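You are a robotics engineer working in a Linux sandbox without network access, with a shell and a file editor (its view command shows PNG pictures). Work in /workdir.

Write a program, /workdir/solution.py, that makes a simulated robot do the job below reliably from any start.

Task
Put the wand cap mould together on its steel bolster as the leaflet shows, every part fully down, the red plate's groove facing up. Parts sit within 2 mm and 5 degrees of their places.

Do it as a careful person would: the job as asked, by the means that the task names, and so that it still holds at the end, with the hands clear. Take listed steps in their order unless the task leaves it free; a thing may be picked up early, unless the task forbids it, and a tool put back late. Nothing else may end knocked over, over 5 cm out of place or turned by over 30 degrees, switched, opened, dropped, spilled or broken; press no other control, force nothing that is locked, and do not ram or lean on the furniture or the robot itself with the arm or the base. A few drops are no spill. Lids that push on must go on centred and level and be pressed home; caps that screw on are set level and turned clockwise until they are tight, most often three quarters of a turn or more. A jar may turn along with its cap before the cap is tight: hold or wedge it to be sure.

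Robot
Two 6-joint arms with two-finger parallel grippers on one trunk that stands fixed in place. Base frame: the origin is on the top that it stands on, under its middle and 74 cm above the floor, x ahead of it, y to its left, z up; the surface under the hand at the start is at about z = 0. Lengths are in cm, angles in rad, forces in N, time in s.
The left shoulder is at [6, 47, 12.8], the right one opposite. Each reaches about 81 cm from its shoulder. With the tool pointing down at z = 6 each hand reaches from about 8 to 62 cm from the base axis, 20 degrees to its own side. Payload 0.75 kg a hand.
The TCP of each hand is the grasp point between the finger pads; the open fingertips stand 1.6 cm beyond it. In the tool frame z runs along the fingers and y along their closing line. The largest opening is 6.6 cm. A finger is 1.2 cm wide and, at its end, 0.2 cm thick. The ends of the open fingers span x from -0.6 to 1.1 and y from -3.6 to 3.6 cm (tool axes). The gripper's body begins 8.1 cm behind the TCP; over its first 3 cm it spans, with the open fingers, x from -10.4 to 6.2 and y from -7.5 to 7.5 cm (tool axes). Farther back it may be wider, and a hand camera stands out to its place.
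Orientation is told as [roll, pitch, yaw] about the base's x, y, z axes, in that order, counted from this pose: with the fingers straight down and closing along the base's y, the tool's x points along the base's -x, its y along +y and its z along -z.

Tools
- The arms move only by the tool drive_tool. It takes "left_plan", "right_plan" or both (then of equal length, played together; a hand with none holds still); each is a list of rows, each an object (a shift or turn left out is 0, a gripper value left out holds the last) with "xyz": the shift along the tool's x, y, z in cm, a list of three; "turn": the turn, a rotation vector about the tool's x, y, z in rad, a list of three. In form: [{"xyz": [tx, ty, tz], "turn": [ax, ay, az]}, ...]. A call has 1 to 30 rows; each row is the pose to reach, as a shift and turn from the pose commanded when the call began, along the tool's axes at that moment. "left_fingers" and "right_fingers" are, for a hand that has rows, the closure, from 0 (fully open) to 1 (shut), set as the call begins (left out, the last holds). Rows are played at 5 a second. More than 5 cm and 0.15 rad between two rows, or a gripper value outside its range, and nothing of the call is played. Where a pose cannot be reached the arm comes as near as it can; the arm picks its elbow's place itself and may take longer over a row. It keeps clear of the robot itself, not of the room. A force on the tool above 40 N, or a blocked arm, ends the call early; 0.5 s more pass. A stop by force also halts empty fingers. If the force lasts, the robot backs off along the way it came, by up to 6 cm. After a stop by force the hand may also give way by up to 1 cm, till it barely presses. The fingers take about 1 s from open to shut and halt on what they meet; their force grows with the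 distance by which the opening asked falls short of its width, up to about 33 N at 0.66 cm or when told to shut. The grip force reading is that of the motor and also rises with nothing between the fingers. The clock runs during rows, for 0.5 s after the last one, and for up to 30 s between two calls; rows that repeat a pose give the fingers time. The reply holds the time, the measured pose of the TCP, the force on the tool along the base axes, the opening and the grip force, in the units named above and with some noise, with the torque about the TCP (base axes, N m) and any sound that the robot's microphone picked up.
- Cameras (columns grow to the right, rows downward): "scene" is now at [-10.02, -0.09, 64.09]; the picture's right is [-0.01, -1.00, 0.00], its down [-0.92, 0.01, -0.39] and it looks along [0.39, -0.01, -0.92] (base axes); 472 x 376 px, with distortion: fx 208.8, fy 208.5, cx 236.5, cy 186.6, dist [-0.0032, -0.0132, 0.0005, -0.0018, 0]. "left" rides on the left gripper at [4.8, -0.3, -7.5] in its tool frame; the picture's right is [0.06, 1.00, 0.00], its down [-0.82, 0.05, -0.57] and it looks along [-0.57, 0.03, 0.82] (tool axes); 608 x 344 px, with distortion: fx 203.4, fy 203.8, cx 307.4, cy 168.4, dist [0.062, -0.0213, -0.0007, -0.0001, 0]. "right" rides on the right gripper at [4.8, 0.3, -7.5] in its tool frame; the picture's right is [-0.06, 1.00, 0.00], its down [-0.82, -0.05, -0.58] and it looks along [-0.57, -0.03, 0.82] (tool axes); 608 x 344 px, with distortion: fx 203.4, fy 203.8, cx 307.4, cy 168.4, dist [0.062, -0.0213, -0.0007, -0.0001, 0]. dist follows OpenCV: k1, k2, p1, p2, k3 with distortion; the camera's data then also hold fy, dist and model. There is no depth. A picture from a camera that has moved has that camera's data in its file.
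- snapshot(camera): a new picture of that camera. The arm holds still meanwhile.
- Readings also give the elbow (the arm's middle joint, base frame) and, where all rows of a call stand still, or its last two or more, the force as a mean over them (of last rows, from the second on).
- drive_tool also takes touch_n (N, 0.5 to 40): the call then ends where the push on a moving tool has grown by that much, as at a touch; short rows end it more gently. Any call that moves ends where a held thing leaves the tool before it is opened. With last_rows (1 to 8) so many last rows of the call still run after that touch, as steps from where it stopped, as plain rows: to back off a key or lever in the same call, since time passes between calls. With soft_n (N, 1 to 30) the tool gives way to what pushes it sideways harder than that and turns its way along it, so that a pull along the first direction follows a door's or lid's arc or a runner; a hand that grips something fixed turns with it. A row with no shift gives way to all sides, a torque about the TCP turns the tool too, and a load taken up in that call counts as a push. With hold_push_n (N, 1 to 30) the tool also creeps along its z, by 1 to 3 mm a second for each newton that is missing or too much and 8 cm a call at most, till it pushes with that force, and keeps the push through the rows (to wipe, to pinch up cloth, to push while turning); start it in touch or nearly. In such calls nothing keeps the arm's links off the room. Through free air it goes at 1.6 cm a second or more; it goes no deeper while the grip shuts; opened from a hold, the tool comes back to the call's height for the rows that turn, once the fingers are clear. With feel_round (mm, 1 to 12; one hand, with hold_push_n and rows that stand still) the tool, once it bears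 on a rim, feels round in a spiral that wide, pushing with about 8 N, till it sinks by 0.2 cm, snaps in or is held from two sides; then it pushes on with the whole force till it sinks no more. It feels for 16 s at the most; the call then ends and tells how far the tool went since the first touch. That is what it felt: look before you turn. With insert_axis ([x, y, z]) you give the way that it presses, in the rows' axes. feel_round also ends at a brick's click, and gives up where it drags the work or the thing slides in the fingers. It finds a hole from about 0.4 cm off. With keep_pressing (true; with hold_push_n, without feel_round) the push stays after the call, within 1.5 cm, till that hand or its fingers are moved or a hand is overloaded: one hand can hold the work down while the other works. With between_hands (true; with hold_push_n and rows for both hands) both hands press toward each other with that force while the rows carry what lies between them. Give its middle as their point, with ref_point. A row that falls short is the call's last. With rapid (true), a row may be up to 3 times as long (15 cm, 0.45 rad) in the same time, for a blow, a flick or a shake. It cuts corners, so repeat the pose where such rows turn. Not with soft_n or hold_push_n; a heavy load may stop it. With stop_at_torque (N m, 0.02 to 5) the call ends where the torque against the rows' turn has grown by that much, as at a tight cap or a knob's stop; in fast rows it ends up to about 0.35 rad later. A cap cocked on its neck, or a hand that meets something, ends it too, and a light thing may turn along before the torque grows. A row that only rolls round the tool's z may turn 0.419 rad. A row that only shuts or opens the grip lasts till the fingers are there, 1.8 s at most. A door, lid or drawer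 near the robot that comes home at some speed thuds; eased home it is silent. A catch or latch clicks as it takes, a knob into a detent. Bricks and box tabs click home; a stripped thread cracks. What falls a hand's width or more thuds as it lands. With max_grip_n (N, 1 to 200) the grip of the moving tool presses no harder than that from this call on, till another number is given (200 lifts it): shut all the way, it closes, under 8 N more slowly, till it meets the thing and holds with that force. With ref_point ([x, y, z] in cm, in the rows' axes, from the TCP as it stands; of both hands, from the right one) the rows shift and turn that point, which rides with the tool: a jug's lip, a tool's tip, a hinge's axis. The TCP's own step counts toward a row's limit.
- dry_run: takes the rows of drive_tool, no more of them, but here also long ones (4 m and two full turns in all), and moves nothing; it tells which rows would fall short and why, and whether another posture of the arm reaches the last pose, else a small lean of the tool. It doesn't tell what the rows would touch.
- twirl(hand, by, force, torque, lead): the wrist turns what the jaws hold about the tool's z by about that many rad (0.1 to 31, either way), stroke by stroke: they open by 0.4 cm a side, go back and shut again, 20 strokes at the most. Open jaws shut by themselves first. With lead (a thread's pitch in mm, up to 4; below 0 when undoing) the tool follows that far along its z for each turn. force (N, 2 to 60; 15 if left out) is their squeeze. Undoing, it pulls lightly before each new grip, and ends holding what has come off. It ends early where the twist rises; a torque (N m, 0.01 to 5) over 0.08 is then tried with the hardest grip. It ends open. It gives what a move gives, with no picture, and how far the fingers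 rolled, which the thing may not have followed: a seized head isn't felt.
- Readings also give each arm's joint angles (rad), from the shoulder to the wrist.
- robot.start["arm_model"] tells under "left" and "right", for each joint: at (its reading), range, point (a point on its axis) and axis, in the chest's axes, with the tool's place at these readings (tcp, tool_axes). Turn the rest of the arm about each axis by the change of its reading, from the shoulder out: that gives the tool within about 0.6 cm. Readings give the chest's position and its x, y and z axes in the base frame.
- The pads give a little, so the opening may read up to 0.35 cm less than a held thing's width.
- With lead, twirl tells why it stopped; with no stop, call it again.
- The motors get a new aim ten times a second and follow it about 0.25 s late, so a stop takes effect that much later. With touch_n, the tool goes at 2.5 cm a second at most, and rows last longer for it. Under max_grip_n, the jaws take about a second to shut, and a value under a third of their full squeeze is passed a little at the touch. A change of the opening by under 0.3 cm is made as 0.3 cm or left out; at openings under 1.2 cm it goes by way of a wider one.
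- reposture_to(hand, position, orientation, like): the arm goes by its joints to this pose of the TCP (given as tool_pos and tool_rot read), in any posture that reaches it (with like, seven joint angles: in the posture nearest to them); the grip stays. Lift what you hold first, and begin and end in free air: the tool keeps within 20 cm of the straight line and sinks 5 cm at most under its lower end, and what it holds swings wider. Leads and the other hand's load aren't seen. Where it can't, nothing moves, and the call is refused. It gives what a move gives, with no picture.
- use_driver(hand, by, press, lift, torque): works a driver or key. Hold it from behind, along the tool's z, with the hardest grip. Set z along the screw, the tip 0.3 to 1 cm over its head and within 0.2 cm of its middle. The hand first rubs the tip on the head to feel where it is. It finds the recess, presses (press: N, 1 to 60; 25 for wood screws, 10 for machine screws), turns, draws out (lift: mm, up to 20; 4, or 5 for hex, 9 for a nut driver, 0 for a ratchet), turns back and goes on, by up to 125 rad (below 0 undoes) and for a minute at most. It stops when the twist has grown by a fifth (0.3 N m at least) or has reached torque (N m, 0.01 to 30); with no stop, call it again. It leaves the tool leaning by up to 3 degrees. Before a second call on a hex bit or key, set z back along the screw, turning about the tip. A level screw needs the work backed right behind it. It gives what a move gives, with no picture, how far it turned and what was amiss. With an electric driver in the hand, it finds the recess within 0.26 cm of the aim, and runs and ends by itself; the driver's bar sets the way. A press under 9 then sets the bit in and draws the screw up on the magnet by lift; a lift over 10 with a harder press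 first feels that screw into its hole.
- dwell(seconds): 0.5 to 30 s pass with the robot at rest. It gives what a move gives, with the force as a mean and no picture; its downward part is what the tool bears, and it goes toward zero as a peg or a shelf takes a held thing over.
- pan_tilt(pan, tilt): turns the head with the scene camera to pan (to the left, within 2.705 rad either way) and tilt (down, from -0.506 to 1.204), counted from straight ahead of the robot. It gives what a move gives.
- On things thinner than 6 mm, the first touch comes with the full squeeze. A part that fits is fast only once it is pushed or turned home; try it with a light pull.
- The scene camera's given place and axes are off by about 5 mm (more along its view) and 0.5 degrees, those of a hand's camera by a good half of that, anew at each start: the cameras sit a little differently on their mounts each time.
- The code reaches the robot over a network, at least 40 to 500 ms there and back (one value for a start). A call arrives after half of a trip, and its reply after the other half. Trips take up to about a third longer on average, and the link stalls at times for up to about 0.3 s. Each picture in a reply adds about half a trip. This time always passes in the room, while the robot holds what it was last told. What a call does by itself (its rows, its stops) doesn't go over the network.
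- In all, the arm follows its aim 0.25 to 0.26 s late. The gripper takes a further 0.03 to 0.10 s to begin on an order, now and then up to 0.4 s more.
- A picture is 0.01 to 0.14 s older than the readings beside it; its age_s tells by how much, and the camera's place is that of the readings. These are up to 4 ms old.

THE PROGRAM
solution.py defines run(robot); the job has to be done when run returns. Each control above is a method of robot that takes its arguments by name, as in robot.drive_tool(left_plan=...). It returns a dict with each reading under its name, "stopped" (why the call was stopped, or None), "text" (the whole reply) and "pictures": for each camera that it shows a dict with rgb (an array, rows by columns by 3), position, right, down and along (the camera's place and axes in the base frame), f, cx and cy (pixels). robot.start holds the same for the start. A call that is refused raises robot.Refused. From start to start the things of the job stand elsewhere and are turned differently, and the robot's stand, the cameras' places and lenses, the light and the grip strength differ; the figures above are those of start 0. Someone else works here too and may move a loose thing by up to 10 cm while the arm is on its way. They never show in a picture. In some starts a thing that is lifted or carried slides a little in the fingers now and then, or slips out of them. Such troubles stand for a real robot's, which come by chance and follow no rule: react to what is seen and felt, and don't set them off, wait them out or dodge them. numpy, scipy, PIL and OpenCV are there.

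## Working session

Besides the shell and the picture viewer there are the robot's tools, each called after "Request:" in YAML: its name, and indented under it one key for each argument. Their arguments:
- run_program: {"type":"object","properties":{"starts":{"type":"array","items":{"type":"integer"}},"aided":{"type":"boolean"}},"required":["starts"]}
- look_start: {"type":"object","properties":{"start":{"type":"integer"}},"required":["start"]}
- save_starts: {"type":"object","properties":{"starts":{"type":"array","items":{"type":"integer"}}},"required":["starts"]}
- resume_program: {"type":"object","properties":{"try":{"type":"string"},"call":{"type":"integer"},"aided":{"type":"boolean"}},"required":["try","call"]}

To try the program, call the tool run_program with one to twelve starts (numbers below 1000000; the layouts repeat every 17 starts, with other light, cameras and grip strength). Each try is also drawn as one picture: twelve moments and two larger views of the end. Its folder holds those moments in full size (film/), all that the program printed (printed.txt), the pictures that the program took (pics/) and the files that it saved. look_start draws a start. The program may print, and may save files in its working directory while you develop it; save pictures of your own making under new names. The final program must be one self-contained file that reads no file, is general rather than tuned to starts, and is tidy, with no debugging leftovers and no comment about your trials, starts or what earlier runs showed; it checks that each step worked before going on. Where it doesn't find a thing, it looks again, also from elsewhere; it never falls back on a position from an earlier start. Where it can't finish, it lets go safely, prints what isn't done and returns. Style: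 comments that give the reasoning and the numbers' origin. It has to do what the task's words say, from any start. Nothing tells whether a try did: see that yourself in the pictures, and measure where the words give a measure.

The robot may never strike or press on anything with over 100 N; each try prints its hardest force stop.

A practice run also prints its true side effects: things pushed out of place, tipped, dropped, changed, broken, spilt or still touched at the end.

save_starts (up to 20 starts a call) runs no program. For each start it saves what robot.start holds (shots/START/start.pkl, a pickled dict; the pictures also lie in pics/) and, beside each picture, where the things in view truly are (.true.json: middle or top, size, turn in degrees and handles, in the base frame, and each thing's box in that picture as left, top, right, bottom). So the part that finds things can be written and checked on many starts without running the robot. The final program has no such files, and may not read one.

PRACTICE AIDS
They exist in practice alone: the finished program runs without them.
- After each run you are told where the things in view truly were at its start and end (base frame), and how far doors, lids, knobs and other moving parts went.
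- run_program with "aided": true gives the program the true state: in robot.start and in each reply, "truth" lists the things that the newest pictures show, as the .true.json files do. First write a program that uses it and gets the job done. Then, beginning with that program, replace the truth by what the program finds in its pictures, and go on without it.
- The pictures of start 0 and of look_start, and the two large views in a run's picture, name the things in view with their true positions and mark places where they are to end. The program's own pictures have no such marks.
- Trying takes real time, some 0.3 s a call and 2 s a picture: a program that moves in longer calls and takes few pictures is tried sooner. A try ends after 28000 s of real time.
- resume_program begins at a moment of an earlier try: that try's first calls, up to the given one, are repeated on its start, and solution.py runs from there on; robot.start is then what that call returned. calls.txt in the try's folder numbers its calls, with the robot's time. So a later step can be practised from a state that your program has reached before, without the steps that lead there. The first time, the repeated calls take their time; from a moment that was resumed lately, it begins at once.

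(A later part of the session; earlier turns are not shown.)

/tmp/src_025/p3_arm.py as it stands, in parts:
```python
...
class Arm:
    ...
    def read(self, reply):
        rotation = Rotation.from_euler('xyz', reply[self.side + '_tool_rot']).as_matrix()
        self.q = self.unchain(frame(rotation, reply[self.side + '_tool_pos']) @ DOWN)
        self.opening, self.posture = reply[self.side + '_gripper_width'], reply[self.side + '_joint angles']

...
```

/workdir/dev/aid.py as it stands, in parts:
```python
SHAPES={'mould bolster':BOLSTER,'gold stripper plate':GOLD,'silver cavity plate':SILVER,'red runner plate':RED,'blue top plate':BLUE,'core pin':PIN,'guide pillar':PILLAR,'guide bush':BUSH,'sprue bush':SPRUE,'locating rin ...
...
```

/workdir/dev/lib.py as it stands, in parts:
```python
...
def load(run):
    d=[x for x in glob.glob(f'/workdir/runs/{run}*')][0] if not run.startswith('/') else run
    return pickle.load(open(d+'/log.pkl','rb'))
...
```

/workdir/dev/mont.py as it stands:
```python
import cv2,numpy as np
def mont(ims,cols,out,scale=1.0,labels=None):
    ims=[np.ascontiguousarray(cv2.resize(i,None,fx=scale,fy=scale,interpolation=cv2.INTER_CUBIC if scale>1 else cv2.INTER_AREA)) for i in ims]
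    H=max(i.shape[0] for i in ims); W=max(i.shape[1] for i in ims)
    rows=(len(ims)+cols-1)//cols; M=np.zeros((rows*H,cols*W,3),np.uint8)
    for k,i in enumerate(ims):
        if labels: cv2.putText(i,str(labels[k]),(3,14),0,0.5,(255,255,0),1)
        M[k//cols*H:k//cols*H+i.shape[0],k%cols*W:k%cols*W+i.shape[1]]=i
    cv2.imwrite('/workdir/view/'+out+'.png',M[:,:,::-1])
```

Request:
run_program:
  starts: [81,82,83,84,85,86,87,88]
  aided: true

```text
start 81: the program ran to its end; ended at 3743 s after 1802 calls; force stops 0; side effects: none; picture: runs/025_start81/film.png
truly, at the start (base frame, cm): mould bolster middle [23.0, 7.9, 1.2], turned -85.0 degrees; gold stripper plate middle [25.3, 41.2, 2.1], turned -3.0 degrees; silver cavity plate middle [24.5, 24.2, 2.7], turned -3.0 degrees; red runner plate middle [25.7, 49.7, 2.1], turned -3.0 degrees; blue top plate middle [24.9, 32.7, 2.3], turned -3.0 degrees; core pin middle [31.3, 8.5, 2.3], turned 49.0 degrees; core pin middle [10.8, 16.2, 2.3], turned -87.0 degrees; core pin middle [6.8, -28.1, 2.3], turned -82.0 degrees; core pin middle [1.6, -19.9, 2.3], turned 9.0 degrees; guide pillar middle [26.8, -9.5, 4.1], turned -90.0 degrees; guide bush middle [26.8, -19.9, 1.7], turned -90.0 degrees; guide pillar middle [26.8, -14.7, 4.1], turned -90.0 degrees; guide bush middle [18.5, -38.7, 1.1], turned 133.0 degrees; sprue bush middle [13.0, -20.0, 1.4], turned 37.0 degrees; locating ring middle [22.7, -25.9, 2.0], turned 113.0 degrees; mould leaflet middle [48.2, 7.3, 13.3], turned -85.0 degrees
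truly, at the end (base frame, cm): mould bolster middle [23.0, 7.9, 1.2], turned -85.0 degrees; gold stripper plate middle [23.0, 7.9, 2.9], turned 95.0 degrees; silver cavity plate middle [23.1, 7.9, 4.5], turned 96.0 degrees; red runner plate middle [23.1, 7.9, 6.1], turned -84.0 degrees; blue top plate middle [23.1, 7.9, 7.3], turned -84.0 degrees; guide pillar middle [22.4, 14.7, 4.3], turned 125.0 degrees; guide pillar middle [23.7, 1.1, 4.3], turned -174.0 degrees; sprue bush middle [16.2, -26.2, 1.2], turned 156.0 degrees; locating ring middle [22.9, 8.0, 8.6], turned -170.0 degrees; blue hose plug middle [37.1, 55.2, 0.7], turned 180.0 degrees; blue hose plug middle [41.5, 55.2, 0.7], turned -180.0 degrees; plate board middle [25.0, 37.0, 0.8], turned -93.0 degrees; blue air hose middle [39.3, 44.0, 0.4]; black hose plug middle [37.1, -40.7, 0.7], turned 0.0 degrees; blue hose plug middle [45.6, 55.2, 0.7], turned 180.0 degrees; black hose plug middle [41.5, -40.7, 0.7], turned 0.0 degrees
silver plate: DROPPED ON PURPOSE
guide bush: DROPPED ON PURPOSE
red plate: DROPPED ON PURPOSE
blue plate: DROPPED ON PURPOSE
sprue bush: the right arm was stopped: stopped in row 6 (right hand): the held thing left the tool; the commanded pose is now the measured one
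sprue bush: the sprue bush cannot be gripped as it lies
sprue bush: the sprue bush cannot be gripped as it lies
sprue bush: the sprue bush cannot be gripped as it lies
sprue bush: the sprue bush cannot be gripped as it lies
sprue bush: no sprue bush is to be found
sprue bush: no sprue bush is to be found
sprue bush: no sprue bush is to be found
sprue bush: no sprue bush is to be found
sprue bush: no sprue bush is to be found
FAILED sprue bush
Not done: sprue bush
real 3739 s, cpu 672 s

start 82: the program ran to its end; ended at 1931 s after 1109 calls; force stops 0; side effects: none; picture: runs/025_start82/film.png
truly, at the start (base frame, cm): mould bolster middle [30.5, 2.5, 1.2], turned -88.0 degrees; gold stripper plate middle [33.4, 36.1, 2.1], turned 0.0 degrees; silver cavity plate middle [33.5, 19.1, 2.7], turned 0.0 degrees; red runner plate middle [33.4, 44.6, 2.1], turned 0.0 degrees; blue top plate middle [33.5, 27.6, 2.3], turned 0.0 degrees; core pin middle [13.8, -1.5, 2.3], turned -139.0 degrees; core pin middle [22.6, -5.7, 2.3], turned 144.0 degrees; core pin middle [21.2, -22.8, 2.3], turned 101.0 degrees; core pin middle [22.2, -29.8, 2.3], turned -4.0 degrees; guide pillar middle [36.8, -14.5, 4.1], turned -90.0 degrees; guide bush middle [36.8, -24.9, 1.7], turned -90.0 degrees; guide pillar middle [36.8, -19.7, 4.1], turned -90.0 degrees; guide bush middle [46.1, -21.2, 1.1], turned -84.0 degrees; sprue bush middle [14.9, -30.2, 1.4], turned 41.0 degrees; locating ring middle [45.7, -34.0, 1.0], turned -106.0 degrees; core rack middle [33.8, -25.3, 0.7], turned -90.0 degrees
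truly, at the end (base frame, cm): mould bolster middle [30.5, 2.5, 1.2], turned -88.0 degrees; gold stripper plate middle [30.4, 2.5, 2.9], turned 92.0 degrees; silver cavity plate middle [30.4, 2.6, 4.5], turned 92.0 degrees; red runner plate middle [30.4, 2.6, 6.1], turned 92.0 degrees; blue top plate middle [30.4, 2.6, 7.3], turned 92.0 degrees; guide pillar middle [30.2, 9.4, 4.3], turned -39.0 degrees; guide pillar middle [30.7, -4.2, 4.3], turned -149.0 degrees; sprue bush middle [30.4, 2.6, 8.1], turned -105.0 degrees; locating ring middle [30.5, 2.6, 8.6], turned -29.0 degrees; blue hose plug middle [47.1, 50.2, 0.7], turned 180.0 degrees; black hose plug middle [47.1, -45.7, 0.7], turned 0.0 degrees; plate board middle [33.4, 31.8, 0.8], turned -90.0 degrees; blue hose plug middle [51.5, 50.2, 0.7], turned -180.0 degrees; black hose plug middle [51.5, -45.7, 0.7], turned 0.0 degrees; blue air hose middle [49.3, 39.1, 0.4]; core rack middle [33.8, -25.3, 0.7], turned -90.0 degrees
guide pillar: DROPPED ON PURPOSE
core pin: DROPPED ON PURPOSE
core pin: the core pin does not lie as it seemed to
silver plate: DROPPED ON PURPOSE
blue plate: DROPPED ON PURPOSE
locating ring: DROPPED ON PURPOSE
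The mould is assembled.
real 1860 s, cpu 186 s

start 83: the program ran to its end; ended at 3418 s after 1868 calls; force stops 0; side effects: none; picture: runs/025_start83/film.png
truly, at the start (base frame, cm): mould bolster middle [29.1, 3.7, 1.2], turned -92.0 degrees; gold stripper plate middle [34.8, 36.0, 2.1], turned 0.0 degrees; silver cavity plate middle [41.3, 10.2, 2.0], turned 94.0 degrees; red runner plate middle [34.8, 44.5, 2.1], turned 0.0 degrees; blue top plate middle [34.8, 27.5, 2.3], turned 0.0 degrees; core pin middle [35.9, -44.0, 2.3], turned -177.0 degrees; core pin middle [44.1, -5.5, 2.3], turned 115.0 degrees; core pin middle [23.4, -31.6, 2.3], turned -162.0 degrees; core pin middle [15.6, -36.7, 2.3], turned -69.0 degrees; guide pillar middle [36.8, -14.5, 4.1], turned -90.0 degrees; guide bush middle [36.8, -24.9, 1.7], turned -90.0 degrees; guide pillar middle [36.8, -19.7, 4.1], turned -90.0 degrees; guide bush middle [36.5, -5.6, 1.1], turned 93.0 degrees; sprue bush middle [13.0, -30.4, 1.4], turned 130.0 degrees; locating ring middle [35.2, -37.7, 2.0], turned -166.0 degrees; plate board middle [34.8, 31.7, 0.8], turned -90.0 degrees
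truly, at the end (base frame, cm): mould bolster middle [29.1, 3.7, 1.2], turned -92.0 degrees; gold stripper plate middle [29.1, 3.8, 2.9], turned 88.0 degrees; silver cavity plate middle [29.1, 3.8, 4.5], turned 88.0 degrees; red runner plate middle [29.0, 3.8, 6.1], turned 88.0 degrees; blue top plate middle [29.0, 3.9, 7.3], turned 88.0 degrees; guide pillar middle [29.2, 10.6, 4.3], turned 112.0 degrees; guide pillar middle [28.9, -3.0, 4.3], turned -148.0 degrees; sprue bush middle [25.3, -7.5, 1.4], turned 157.0 degrees; locating ring middle [29.3, 2.9, 8.6], turned -40.0 degrees; blue hose plug middle [47.1, 50.2, 0.7], turned 180.0 degrees; plate board middle [34.8, 31.7, 0.8], turned -90.0 degrees; black hose plug middle [47.1, -45.7, 0.7], turned 0.0 degrees; blue hose plug middle [51.5, 50.2, 0.7], turned -180.0 degrees; blue air hose middle [49.3, 39.1, 0.4]; black hose plug middle [51.5, -45.7, 0.7], turned 0.0 degrees; blue hose plug middle [55.6, 50.2, 0.7], turned 180.0 degrees
guide pillar: DROPPED ON PURPOSE
guide bush: the guide bush is not where it was
blue plate: DROPPED ON PURPOSE
sprue bush: DROPPED ON PURPOSE
sprue bush: the sprue bush cannot be gripped as it lies
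sprue bush: the sprue bush cannot be gripped as it lies
sprue bush: the sprue bush cannot be gripped as it lies
sprue bush: the sprue bush cannot be gripped as it lies
sprue bush: the sprue bush cannot be gripped as it lies
sprue bush: no sprue bush is to be found
sprue bush: no sprue bush is to be found
sprue bush: no sprue bush is to be found
sprue bush: no sprue bush is to be found
FAILED sprue bush
locating ring: DROPPED ON PURPOSE
Not done: sprue bush
real 7058 s, cpu 3662 s

start 84: the program ran to its end; ended at 2523 s after 1055 calls; force stops 0; side effects: none; picture: runs/025_start84/film.png
truly, at the start (base frame, cm): mould bolster middle [31.8, 2.3, 1.2], turned -90.0 degrees; gold stripper plate middle [34.8, 36.0, 2.1], turned 0.0 degrees; silver cavity plate middle [42.0, 1.8, 1.1], turned -85.0 degrees; red runner plate middle [34.8, 44.5, 2.1], turned 0.0 degrees; blue top plate middle [34.8, 27.5, 2.3], turned 0.0 degrees; core pin middle [27.4, -45.7, 0.9], turned 179.0 degrees; core pin middle [23.8, 11.0, 2.3], turned 60.0 degrees; core pin middle [22.9, -22.0, 2.3], turned 148.0 degrees; core pin middle [16.6, -21.0, 2.3], turned -15.0 degrees; guide pillar middle [36.8, -14.5, 4.1], turned -90.0 degrees; guide bush middle [36.8, -24.9, 1.7], turned -90.0 degrees; guide pillar middle [36.8, -19.7, 4.1], turned -90.0 degrees; guide bush middle [44.1, -41.0, 1.1], turned 23.0 degrees; sprue bush middle [11.9, -26.7, 1.4], turned -100.0 degrees; locating ring middle [43.6, -24.8, 0.6], turned -93.0 degrees; core rack middle [33.8, -25.3, 0.7], turned -90.0 degrees
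truly, at the end (base frame, cm): 
core pin: DROPPED ON PURPOSE
core pin: the core pin is not where it was
core pin: no grip takes the core pin where it has to go
core pin: DROPPED ON PURPOSE
core pin: the core pin does not lie as it seemed to
gold plate: DROPPED ON PURPOSE
silver plate: DROPPED ON PURPOSE
silver plate: the silver plate cannot be gripped as it lies
silver plate: the silver plate cannot be gripped as it lies
silver plate: the silver plate cannot be gripped as it lies
silver plate: the silver plate cannot be gripped as it lies
silver plate: the silver plate cannot be gripped as it lies
silver plate: the silver plate cannot be gripped as it lies
silver plate: the silver plate cannot be gripped as it lies
silver plate: the silver plate cannot be gripped as it lies
silver plate: the silver plate cannot be gripped as it lies
FAILED silver plate
Not done: silver plate, guide bush, guide bush, red plate, blue plate, sprue bush, locating ring
real 2341 s, cpu 385 s

start 85: the program ran to its end; ended at 1201 s after 656 calls; force stops 0; side effects: none; picture: runs/025_start85/film.png
truly, at the start (base frame, cm): mould bolster middle [32.4, 2.8, 1.2], turned -89.0 degrees; gold stripper plate middle [34.8, 36.0, 2.1], turned 0.0 degrees; silver cavity plate middle [22.6, -4.7, 1.1], turned -97.0 degrees; red runner plate middle [34.8, 44.5, 2.1], turned 0.0 degrees; blue top plate middle [34.8, 27.5, 2.3], turned 0.0 degrees; core pin middle [15.6, -8.9, 2.3], turned -10.0 degrees; core pin middle [43.0, -14.4, 2.3], turned 23.0 degrees; core pin middle [8.6, -27.7, 2.3], turned -112.0 degrees; core pin middle [18.3, -22.5, 2.3], turned -127.0 degrees; guide pillar middle [36.8, -14.5, 4.1], turned -90.0 degrees; guide bush middle [36.8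, -24.9, 1.7], turned -90.0 degrees; guide pillar middle [36.8, -19.7, 4.1], turned -90.0 degrees; guide bush middle [41.8, 3.5, 1.1], turned 3.0 degrees; sprue bush middle [24.1, -36.6, 1.4], turned -138.0 degrees; locating ring middle [37.7, -45.0, 0.6], turned -167.0 degrees; plate board middle [34.8, 31.7, 0.8], turned -90.0 degrees
truly, at the end (base frame, cm): mould bolster middle [32.4, 2.9, 1.2], turned -89.0 degrees; gold stripper plate middle [27.7, 5.6, 2.9], turned 90.0 degrees; silver cavity plate middle [22.6, -4.7, 1.1], turned -97.0 degrees; red runner plate middle [34.8, 44.5, 2.1], turned 0.0 degrees; blue top plate middle [34.8, 27.5, 2.3], turned 0.0 degrees; core pin middle [32.3, 6.8, 3.1], turned -80.0 degrees; core pin middle [32.4, 4.2, 3.1], turned 175.0 degrees; core pin middle [32.5, -1.1, 3.1], turned 179.0 degrees; core pin middle [32.4, 1.6, 3.1], turned 87.0 degrees; guide pillar middle [32.2, 9.6, 4.3], turned 62.0 degrees; guide bush middle [36.8, -24.9, 1.7], turned -90.0 degrees; guide pillar middle [32.5, -3.9, 4.3], turned 17.0 degrees; guide bush middle [41.8, 3.5, 1.1], turned 3.0 degrees; sprue bush middle [24.1, -36.6, 1.4], turned -138.0 degrees; locating ring middle [37.7, -45.0, 0.6], turned -167.0 degrees; blue hose plug middle [47.1, 50.2, 0.7], turned 180.0 degrees
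gold plate: DROPPED ON PURPOSE
gold plate: no gold plate is to be found
gold plate: no gold plate is to be found
gold plate: no gold plate is to be found
gold plate: no gold plate is to be found
gold plate: the gold plate cannot be gripped as it lies
gold plate: the gold plate cannot be gripped as it lies
gold plate: the gold plate cannot be gripped as it lies
gold plate: the gold plate cannot be gripped as it lies
gold plate: the gold plate cannot be gripped as it lies
FAILED gold plate
Not done: gold plate, silver plate, guide bush, guide bush, red plate, blue plate, sprue bush, locating ring
real 1169 s, cpu 164 s

start 86: the program ran to its end; ended at 1627 s after 987 calls; force stops 0; side effects: none; picture: runs/025_start86/film.png
truly, at the start (base frame, cm): mould bolster middle [29.3, 2.8, 1.2], turned -78.0 degrees; gold stripper plate middle [34.3, 36.2, 2.1], turned -1.0 degrees; silver cavity plate middle [34.0, 19.2, 2.7], turned -1.0 degrees; red runner plate middle [34.5, 44.7, 2.1], turned -1.0 degrees; blue top plate middle [34.2, 27.7, 2.3], turned -1.0 degrees; core pin middle [32.6, -47.4, 2.3], turned 16.0 degrees; core pin middle [40.8, 4.4, 2.3], turned 48.0 degrees; core pin middle [15.5, -34.2, 2.3], turned -44.0 degrees; core pin middle [21.1, -34.4, 2.3], turned -180.0 degrees; guide pillar middle [35.2, -13.1, 4.1], turned -89.0 degrees; guide bush middle [35.4, -23.5, 1.7], turned -89.0 degrees; guide pillar middle [35.3, -18.3, 4.1], turned -89.0 degrees; guide bush middle [42.7, -34.9, 1.1], turned -5.0 degrees; sprue bush middle [10.7, -23.9, 1.4], turned -153.0 degrees; locating ring middle [41.7, -16.2, 0.6], turned -59.0 degrees; plate board middle [34.2, 31.9, 0.8], turned -91.0 degrees
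truly, at the end (base frame, cm): mould bolster middle [29.3, 2.8, 1.2], turned -78.0 degrees; gold stripper plate middle [29.3, 2.8, 2.9], turned 102.0 degrees; silver cavity plate middle [29.4, 2.8, 4.5], turned 102.0 degrees; red runner plate middle [29.4, 2.8, 6.1], turned 102.0 degrees; blue top plate middle [29.3, 2.7, 7.3], turned 102.0 degrees; guide pillar middle [28.0, 9.4, 4.3], turned 74.0 degrees; guide pillar middle [30.7, -3.9, 4.3], turned -154.0 degrees; sprue bush middle [29.3, 2.8, 8.1], turned 121.0 degrees; locating ring middle [29.3, 2.8, 8.6], turned -19.0 degrees; blue hose plug middle [47.1, 50.2, 0.7], turned 180.0 degrees; black hose plug middle [47.1, -45.7, 0.7], turned 0.0 degrees; plate board middle [34.2, 31.9, 0.8], turned -91.0 degrees; blue hose plug middle [51.5, 50.2, 0.7], turned -180.0 degrees; black hose plug middle [51.5, -45.7, 0.7], turned 0.0 degrees; blue air hose middle [49.3, 39.0, 0.4]; blue hose plug middle [55.6, 50.2, 0.7], turned 180.0 degrees
guide bush: the guide bush is not where it was
guide bush: DROPPED ON PURPOSE
guide bush: DROPPED ON PURPOSE
The mould is assembled.
real 1640 s, cpu 144 s

start 87: the program ran to its end; ended at 2048 s after 1231 calls; force stops 0; side effects: none; picture: runs/025_start87/film.png
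truly, at the start (base frame, cm): mould bolster middle [29.2, 1.1, 1.2], turned -87.0 degrees; gold stripper plate middle [33.3, 36.1, 2.1], turned -5.0 degrees; silver cavity plate middle [31.9, 19.2, 2.7], turned -5.0 degrees; red runner plate middle [34.0, 44.6, 2.1], turned -5.0 degrees; blue top plate middle [32.6, 27.7, 2.3], turned -5.0 degrees; core pin middle [23.8, -44.1, 2.3], turned -151.0 degrees; core pin middle [43.0, -25.9, 2.3], turned 47.0 degrees; core pin middle [21.9, -24.0, 2.3], turned 101.0 degrees; core pin middle [14.0, -23.3, 2.3], turned -28.0 degrees; guide pillar middle [36.8, -14.5, 4.1], turned -90.0 degrees; guide bush middle [36.8, -24.9, 1.7], turned -90.0 degrees; guide pillar middle [36.8, -19.7, 4.1], turned -90.0 degrees; guide bush middle [39.8, 0.8, 1.1], turned -119.0 degrees; sprue bush middle [24.5, -35.6, 1.4], turned -176.0 degrees; locating ring middle [42.8, -35.0, 0.6], turned -80.0 degrees; core rack middle [33.8, -25.3, 0.7], turned -90.0 degrees
truly, at the end (base frame, cm): mould bolster middle [29.2, 1.1, 1.2], turned -87.0 degrees; gold stripper plate middle [29.2, 1.1, 2.9], turned 93.0 degrees; silver cavity plate middle [29.2, 1.1, 4.5], turned 93.0 degrees; red runner plate middle [29.2, 1.0, 6.1], turned 93.0 degrees; blue top plate middle [29.2, 1.0, 7.3], turned -87.0 degrees; guide pillar middle [28.9, 7.9, 4.3], turned 78.0 degrees; guide pillar middle [29.6, -5.7, 4.3], turned -27.0 degrees; sprue bush middle [29.2, 1.0, 8.1], turned 67.0 degrees; locating ring middle [29.2, 1.0, 8.6], turned -52.0 degrees; blue hose plug middle [47.1, 50.2, 0.7], turned 180.0 degrees; plate board middle [32.9, 31.9, 0.8], turned -95.0 degrees; black hose plug middle [47.1, -45.7, 0.7], turned 1.0 degrees; blue hose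 plug middle [51.5, 50.2, 0.7], turned -180.0 degrees; blue air hose middle [49.3, 39.1, 0.4]; black hose plug middle [51.5, -45.7, 0.7], turned 0.0 degrees; blue hose plug middle [55.6, 50.2, 0.7], turned 180.0 degrees
core pin: DROPPED ON PURPOSE
core pin: no grip takes the core pin where it has to go
core pin: DROPPED ON PURPOSE
core pin: DROPPED ON PURPOSE
guide bush: DROPPED ON PURPOSE
red plate: DROPPED ON PURPOSE
blue plate: DROPPED ON PURPOSE
locating ring: DROPPED ON PURPOSE
The mould is assembled.
real 2050 s, cpu 224 s

start 88: the program ran to its end; ended at 2614 s after 1244 calls; force stops 0; side effects: none; picture: runs/025_start88/film.png
truly, at the start (base frame, cm): mould bolster middle [31.1, 2.5, 1.2], turned -114.0 degrees; gold stripper plate middle [33.9, 36.1, 2.1], turned -3.0 degrees; silver cavity plate middle [33.0, 19.1, 2.7], turned -3.0 degrees; red runner plate middle [34.3, 44.6, 2.1], turned -3.0 degrees; blue top plate middle [33.4, 27.6, 2.3], turned -3.0 degrees; core pin middle [44.2, -38.1, 2.3], turned 23.0 degrees; core pin middle [54.2, -22.8, 2.3], turned 13.0 degrees; core pin middle [16.8, -33.6, 2.3], turned -94.0 degrees; core pin middle [21.4, -23.5, 2.3], turned -18.0 degrees; guide pillar middle [36.8, -14.5, 4.1], turned -90.0 degrees; guide bush middle [36.8, -24.9, 1.7], turned -90.0 degrees; guide pillar middle [36.8, -19.7, 4.1], turned -90.0 degrees; guide bush middle [44.6, -23.4, 1.1], turned 92.0 degrees; sprue bush middle [11.0, -28.6, 1.4], turned 8.0 degrees; locating ring middle [38.6, -45.9, 0.6], turned 119.0 degrees; core rack middle [33.8, -25.3, 0.7], turned -90.0 degrees
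truly, at the end (base frame, cm): mould bolster middle [31.1, 2.5, 1.2], turned -114.0 degrees; gold stripper plate middle [31.1, 2.5, 2.9], turned 66.0 degrees; silver cavity plate middle [31.2, 2.5, 4.5], turned 66.0 degrees; red runner plate middle [30.2, 14.5, 2.2], turned 46.0 degrees; blue top plate middle [33.5, 27.6, 2.3], turned -3.0 degrees; core pin middle [29.5, -1.1, 3.1], turned 74.0 degrees; core pin middle [31.6, 3.7, 3.1], turned 23.0 degrees; core pin middle [30.6, 1.3, 3.1], turned 123.0 degrees; core pin middle [32.7, 6.0, 3.1], turned 150.0 degrees; guide pillar middle [33.9, 8.7, 4.3], turned -177.0 degrees; guide pillar middle [28.3, -3.7, 4.3], turned -128.0 degrees; guide bush middle [33.9, 8.7, 4.5], turned 81.0 degrees; sprue bush middle [11.0, -28.6, 1.4], turned 8.0 degrees; locating ring middle [38.6, -45.9, 0.6], turned 119.0 degrees; blue hose plug middle [47.1, 50.2, 0.7], turned 180.0 degrees; black hose plug middle [47.1, -45.7, 0.7], turned 0.0 degrees
silver plate: DROPPED ON PURPOSE
guide bush: DROPPED ON PURPOSE
guide bush: the guide bush cannot be gripped as it lies
guide bush: the guide bush cannot be gripped as it lies
guide bush: the guide bush cannot be gripped as it lies
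guide bush: DROPPED ON PURPOSE
red plate: DROPPED ON PURPOSE
red plate: the red plate cannot be gripped as it lies
red plate: the red plate cannot be gripped as it lies
red plate: the red plate cannot be gripped as it lies
red plate: the red plate cannot be gripped as it lies
red plate: the red plate cannot be gripped as it lies
red plate: the red plate cannot be gripped as it lies
red plate: the red plate cannot be gripped as it lies
red plate: the red plate cannot be gripped as it lies
red plate: the red plate cannot be gripped as it lies
FAILED red plate
Not done: red plate, blue plate, sprue bush, locating ring
real 2593 s, cpu 472 s
```

```bash
cd /workdir && cat > dev/an79.py <<'EOF'
# drops: where the parts came to rest, and how long the recovery took
exec(open('/workdir/dev/lib.py').read())
exec(open('/workdir/dev/aid.py').read().split('def aided_survey')[0])
for run in sorted(r for r in os.listdir('/workdir/runs') if r.startswith(sys.argv[1])):
    log,notes=load(run)
    for n in notes:
        if n[1]=='trouble' and ('DROPPED' in n[2] or 'left the tool' in n[2] or 'slipped' in n[2]):
            name=[m for m in notes if m[1]=='plan' and m[0]<n[0]][-1][2]
            d=[m for m in notes if m[1]=='dropped' and n[0]-3<=m[0]<=n[0]]
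            end=next((m[0] for m in notes if m[0]>n[0] and m[1] in('lowered','failed')),len(log)-1)
            before={tuple(t['centre']) for i in range(max(0,n[0]-200),n[0]-6) for t in log[i][2].get('truth') or ()}
            T=[t for i in range(n[0]+1,end) for t in log[i][2].get('truth') or () if t['name'] in SHAPES and SHAPES[t['name']].name==name and tuple(t['centre']) not in before]
            print(run,n[0],name,'from',d[0][3][:3,3].round(0) if d else 'natural',(T[0]['centre'],T[0]['tilt'],T[0]['yaw']) if T else None,'calls',end-n[0],[m[2][4:40] for m in notes if m[1]=='trouble' and n[0]<m[0]<end][:3],flush=True)
EOF
OMP_NUM_THREADS=1 python dev/an79.py 025
```

```text
025_start81 436 silver plate from [30. 14. 11.] ([29.1, 19.6, 2.4], 18, -23.0) calls 62 []
025_start81 531 guide bush from [28. -4. 10.] ([26.4, -3.4, 1.1], 180, 175.0) calls 66 []
025_start81 705 red plate from [30. 40. 11.] ([29.1, 44.5, 2.1], 0, 13.0) calls 54 []
025_start81 791 blue plate from [33. 14. 12.] ([31.5, 21.0, 4.0], 23, 46.0) calls 57 []
025_start81 878 sprue bush from natural ([16.2, -26.2, 1.2], 90, 156.0) calls 825 ['sprue bush cannot be gripped as it l', 'sprue bush cannot be gripped as it l', 'sprue bush cannot be gripped as it l']
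025_start82 124 guide pillar from [38.  4.  6.] ([38.6, 2.5, 3.5], 0, 110.0) calls 61 []
025_start82 304 core pin from [19.  1.  7.] ([19.0, 2.2, 0.9], 95, -28.0) calls 104 ['core pin does not lie as it seemed t']
025_start82 581 silver plate from [31. 12. 11.] ([32.7, 15.7, 3.1], 6, 12.0) calls 59 []
025_start82 849 blue plate from [41. -1. 11.] ([41.4, 3.3, 0.7], 0, 78.0) calls 52 []
025_start82 981 locating ring from [39. -3. 12.] ([42.7, -8.6, 0.6], 0, -46.0) calls 61 []
025_start83 114 guide pillar from [38. -0.  6.] ([30.0, -2.4, 3.1], 92, -83.0) calls 145 []
025_start83 878 blue plate from [32. 16. 11.] ([33.3, 20.1, 2.3], 0, 15.0) calls 57 []
025_start83 968 sprue bush from [20. -3. 10.] ([25.3, -7.5, 1.4], 180, 157.0) calls 625 ['sprue bush cannot be gripped as it l', 'sprue bush cannot be gripped as it l', 'sprue bush cannot be gripped as it l']
025_start83 1609 locating ring from [ 42. -19.  11.] ([39.7, -29.6, 2.0], 0, -154.0) calls 54 []
025_start84 390 core pin from [25. -8.  7.] ([22.0, -9.4, 0.9], 95, 85.0) calls 309 ['core pin is not where it was', 'rip takes the core pin where it has ', 'PED ON PURPOSE']
025_start84 555 core pin from [32. -2. 10.] ([16.5, -0.2, 0.9], 95, 38.0) calls 144 ['core pin does not lie as it seemed t']
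025_start84 731 gold plate from [31.  6. 11.] ([30.2, 15.1, 2.5], 173, 46.0) calls 63 []
025_start84 831 silver plate from [33.  1. 11.] None calls 219 ['silver plate cannot be gripped as it', 'silver plate cannot be gripped as it', 'silver plate cannot be gripped as it']
025_start85 467 gold plate from [24. -0. 11.] ([27.7, 5.6, 2.9], 3, 90.0) calls 184 ['old plate is to be found', 'old plate is to be found', 'old plate is to be found']
025_start86 551 guide bush from [39. -9.  7.] ([38.5, -14.6, 2.5], 0, -126.0) calls 57 []
025_start86 654 guide bush from [ 42. -29.   7.] ([41.3, -35.3, 0.9], 90, -21.0) calls 90 []
025_start87 251 core pin from [ 17. -13.   8.] ([14.3, -19.3, 0.9], 95, -109.0) calls 136 ['rip takes the core pin where it has ']
025_start87 433 core pin from [ 43. -19.   6.] ([47.1, -22.8, 0.9], 95, 102.0) calls 131 ['PED ON PURPOSE']
025_start87 474 core pin from [ 40. -45.   8.] ([45.0, -38.6, 1.2], 86, 85.0) calls 90 []
025_start87 748 guide bush from [28.  8. 10.] ([42.2, 0.0, 1.1], 0, -170.0) calls 76 []
025_start87 932 red plate from [43. 22. 10.] ([44.4, 29.4, 2.7], 13, 38.0) calls 53 []
025_start87 1018 blue plate from [40. 10. 12.] ([39.7, 15.1, 2.0], 9, 37.0) calls 57 []
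025_start87 1148 locating ring from [37.  2. 12.] ([40.6, -2.4, 0.6], 0, -26.0) calls 58 []
025_start88 455 silver plate from [36. 15. 11.] ([33.4, 18.8, 2.7], 0, -2.0) calls 61 []
025_start88 548 guide bush from [ 39. -10.   7.] ([41.6, -17.3, 0.9], 90, 71.0) calls 356 ['guide bush cannot be gripped as it l', 'guide bush cannot be gripped as it l', 'guide bush cannot be gripped as it l']
025_start88 796 guide bush from [ 42. -11.   7.] ([45.1, -11.1, 0.9], 90, 99.0) calls 108 []
025_start88 1053 red plate from [27.  8. 10.] ([30.2, 14.5, 2.2], 21, 46.0) calls 186 ['red plate cannot be gripped as it li', 'red plate cannot be gripped as it li', 'red plate cannot be gripped as it li']
```

```bash
cd /workdir; ls; wc -l src/*.py; ls runs | tail -12
```

```text
dev
pics
runs
shots
solution.py
src
start0
view
    86 src/p0_head.py
   238 src/p1_shapes.py
   273 src/p2_vision.py
   274 src/p3_arm.py
    51 src/p4_world.py
   189 src/p5_plan.py
   414 src/p6_find.py
   571 src/p7_job.py
  2096 total
024_start75
024_start76
024_start77
024_start78
025_start81
025_start82
025_start83
025_start84
025_start85
025_start86
025_start87
025_start88
```

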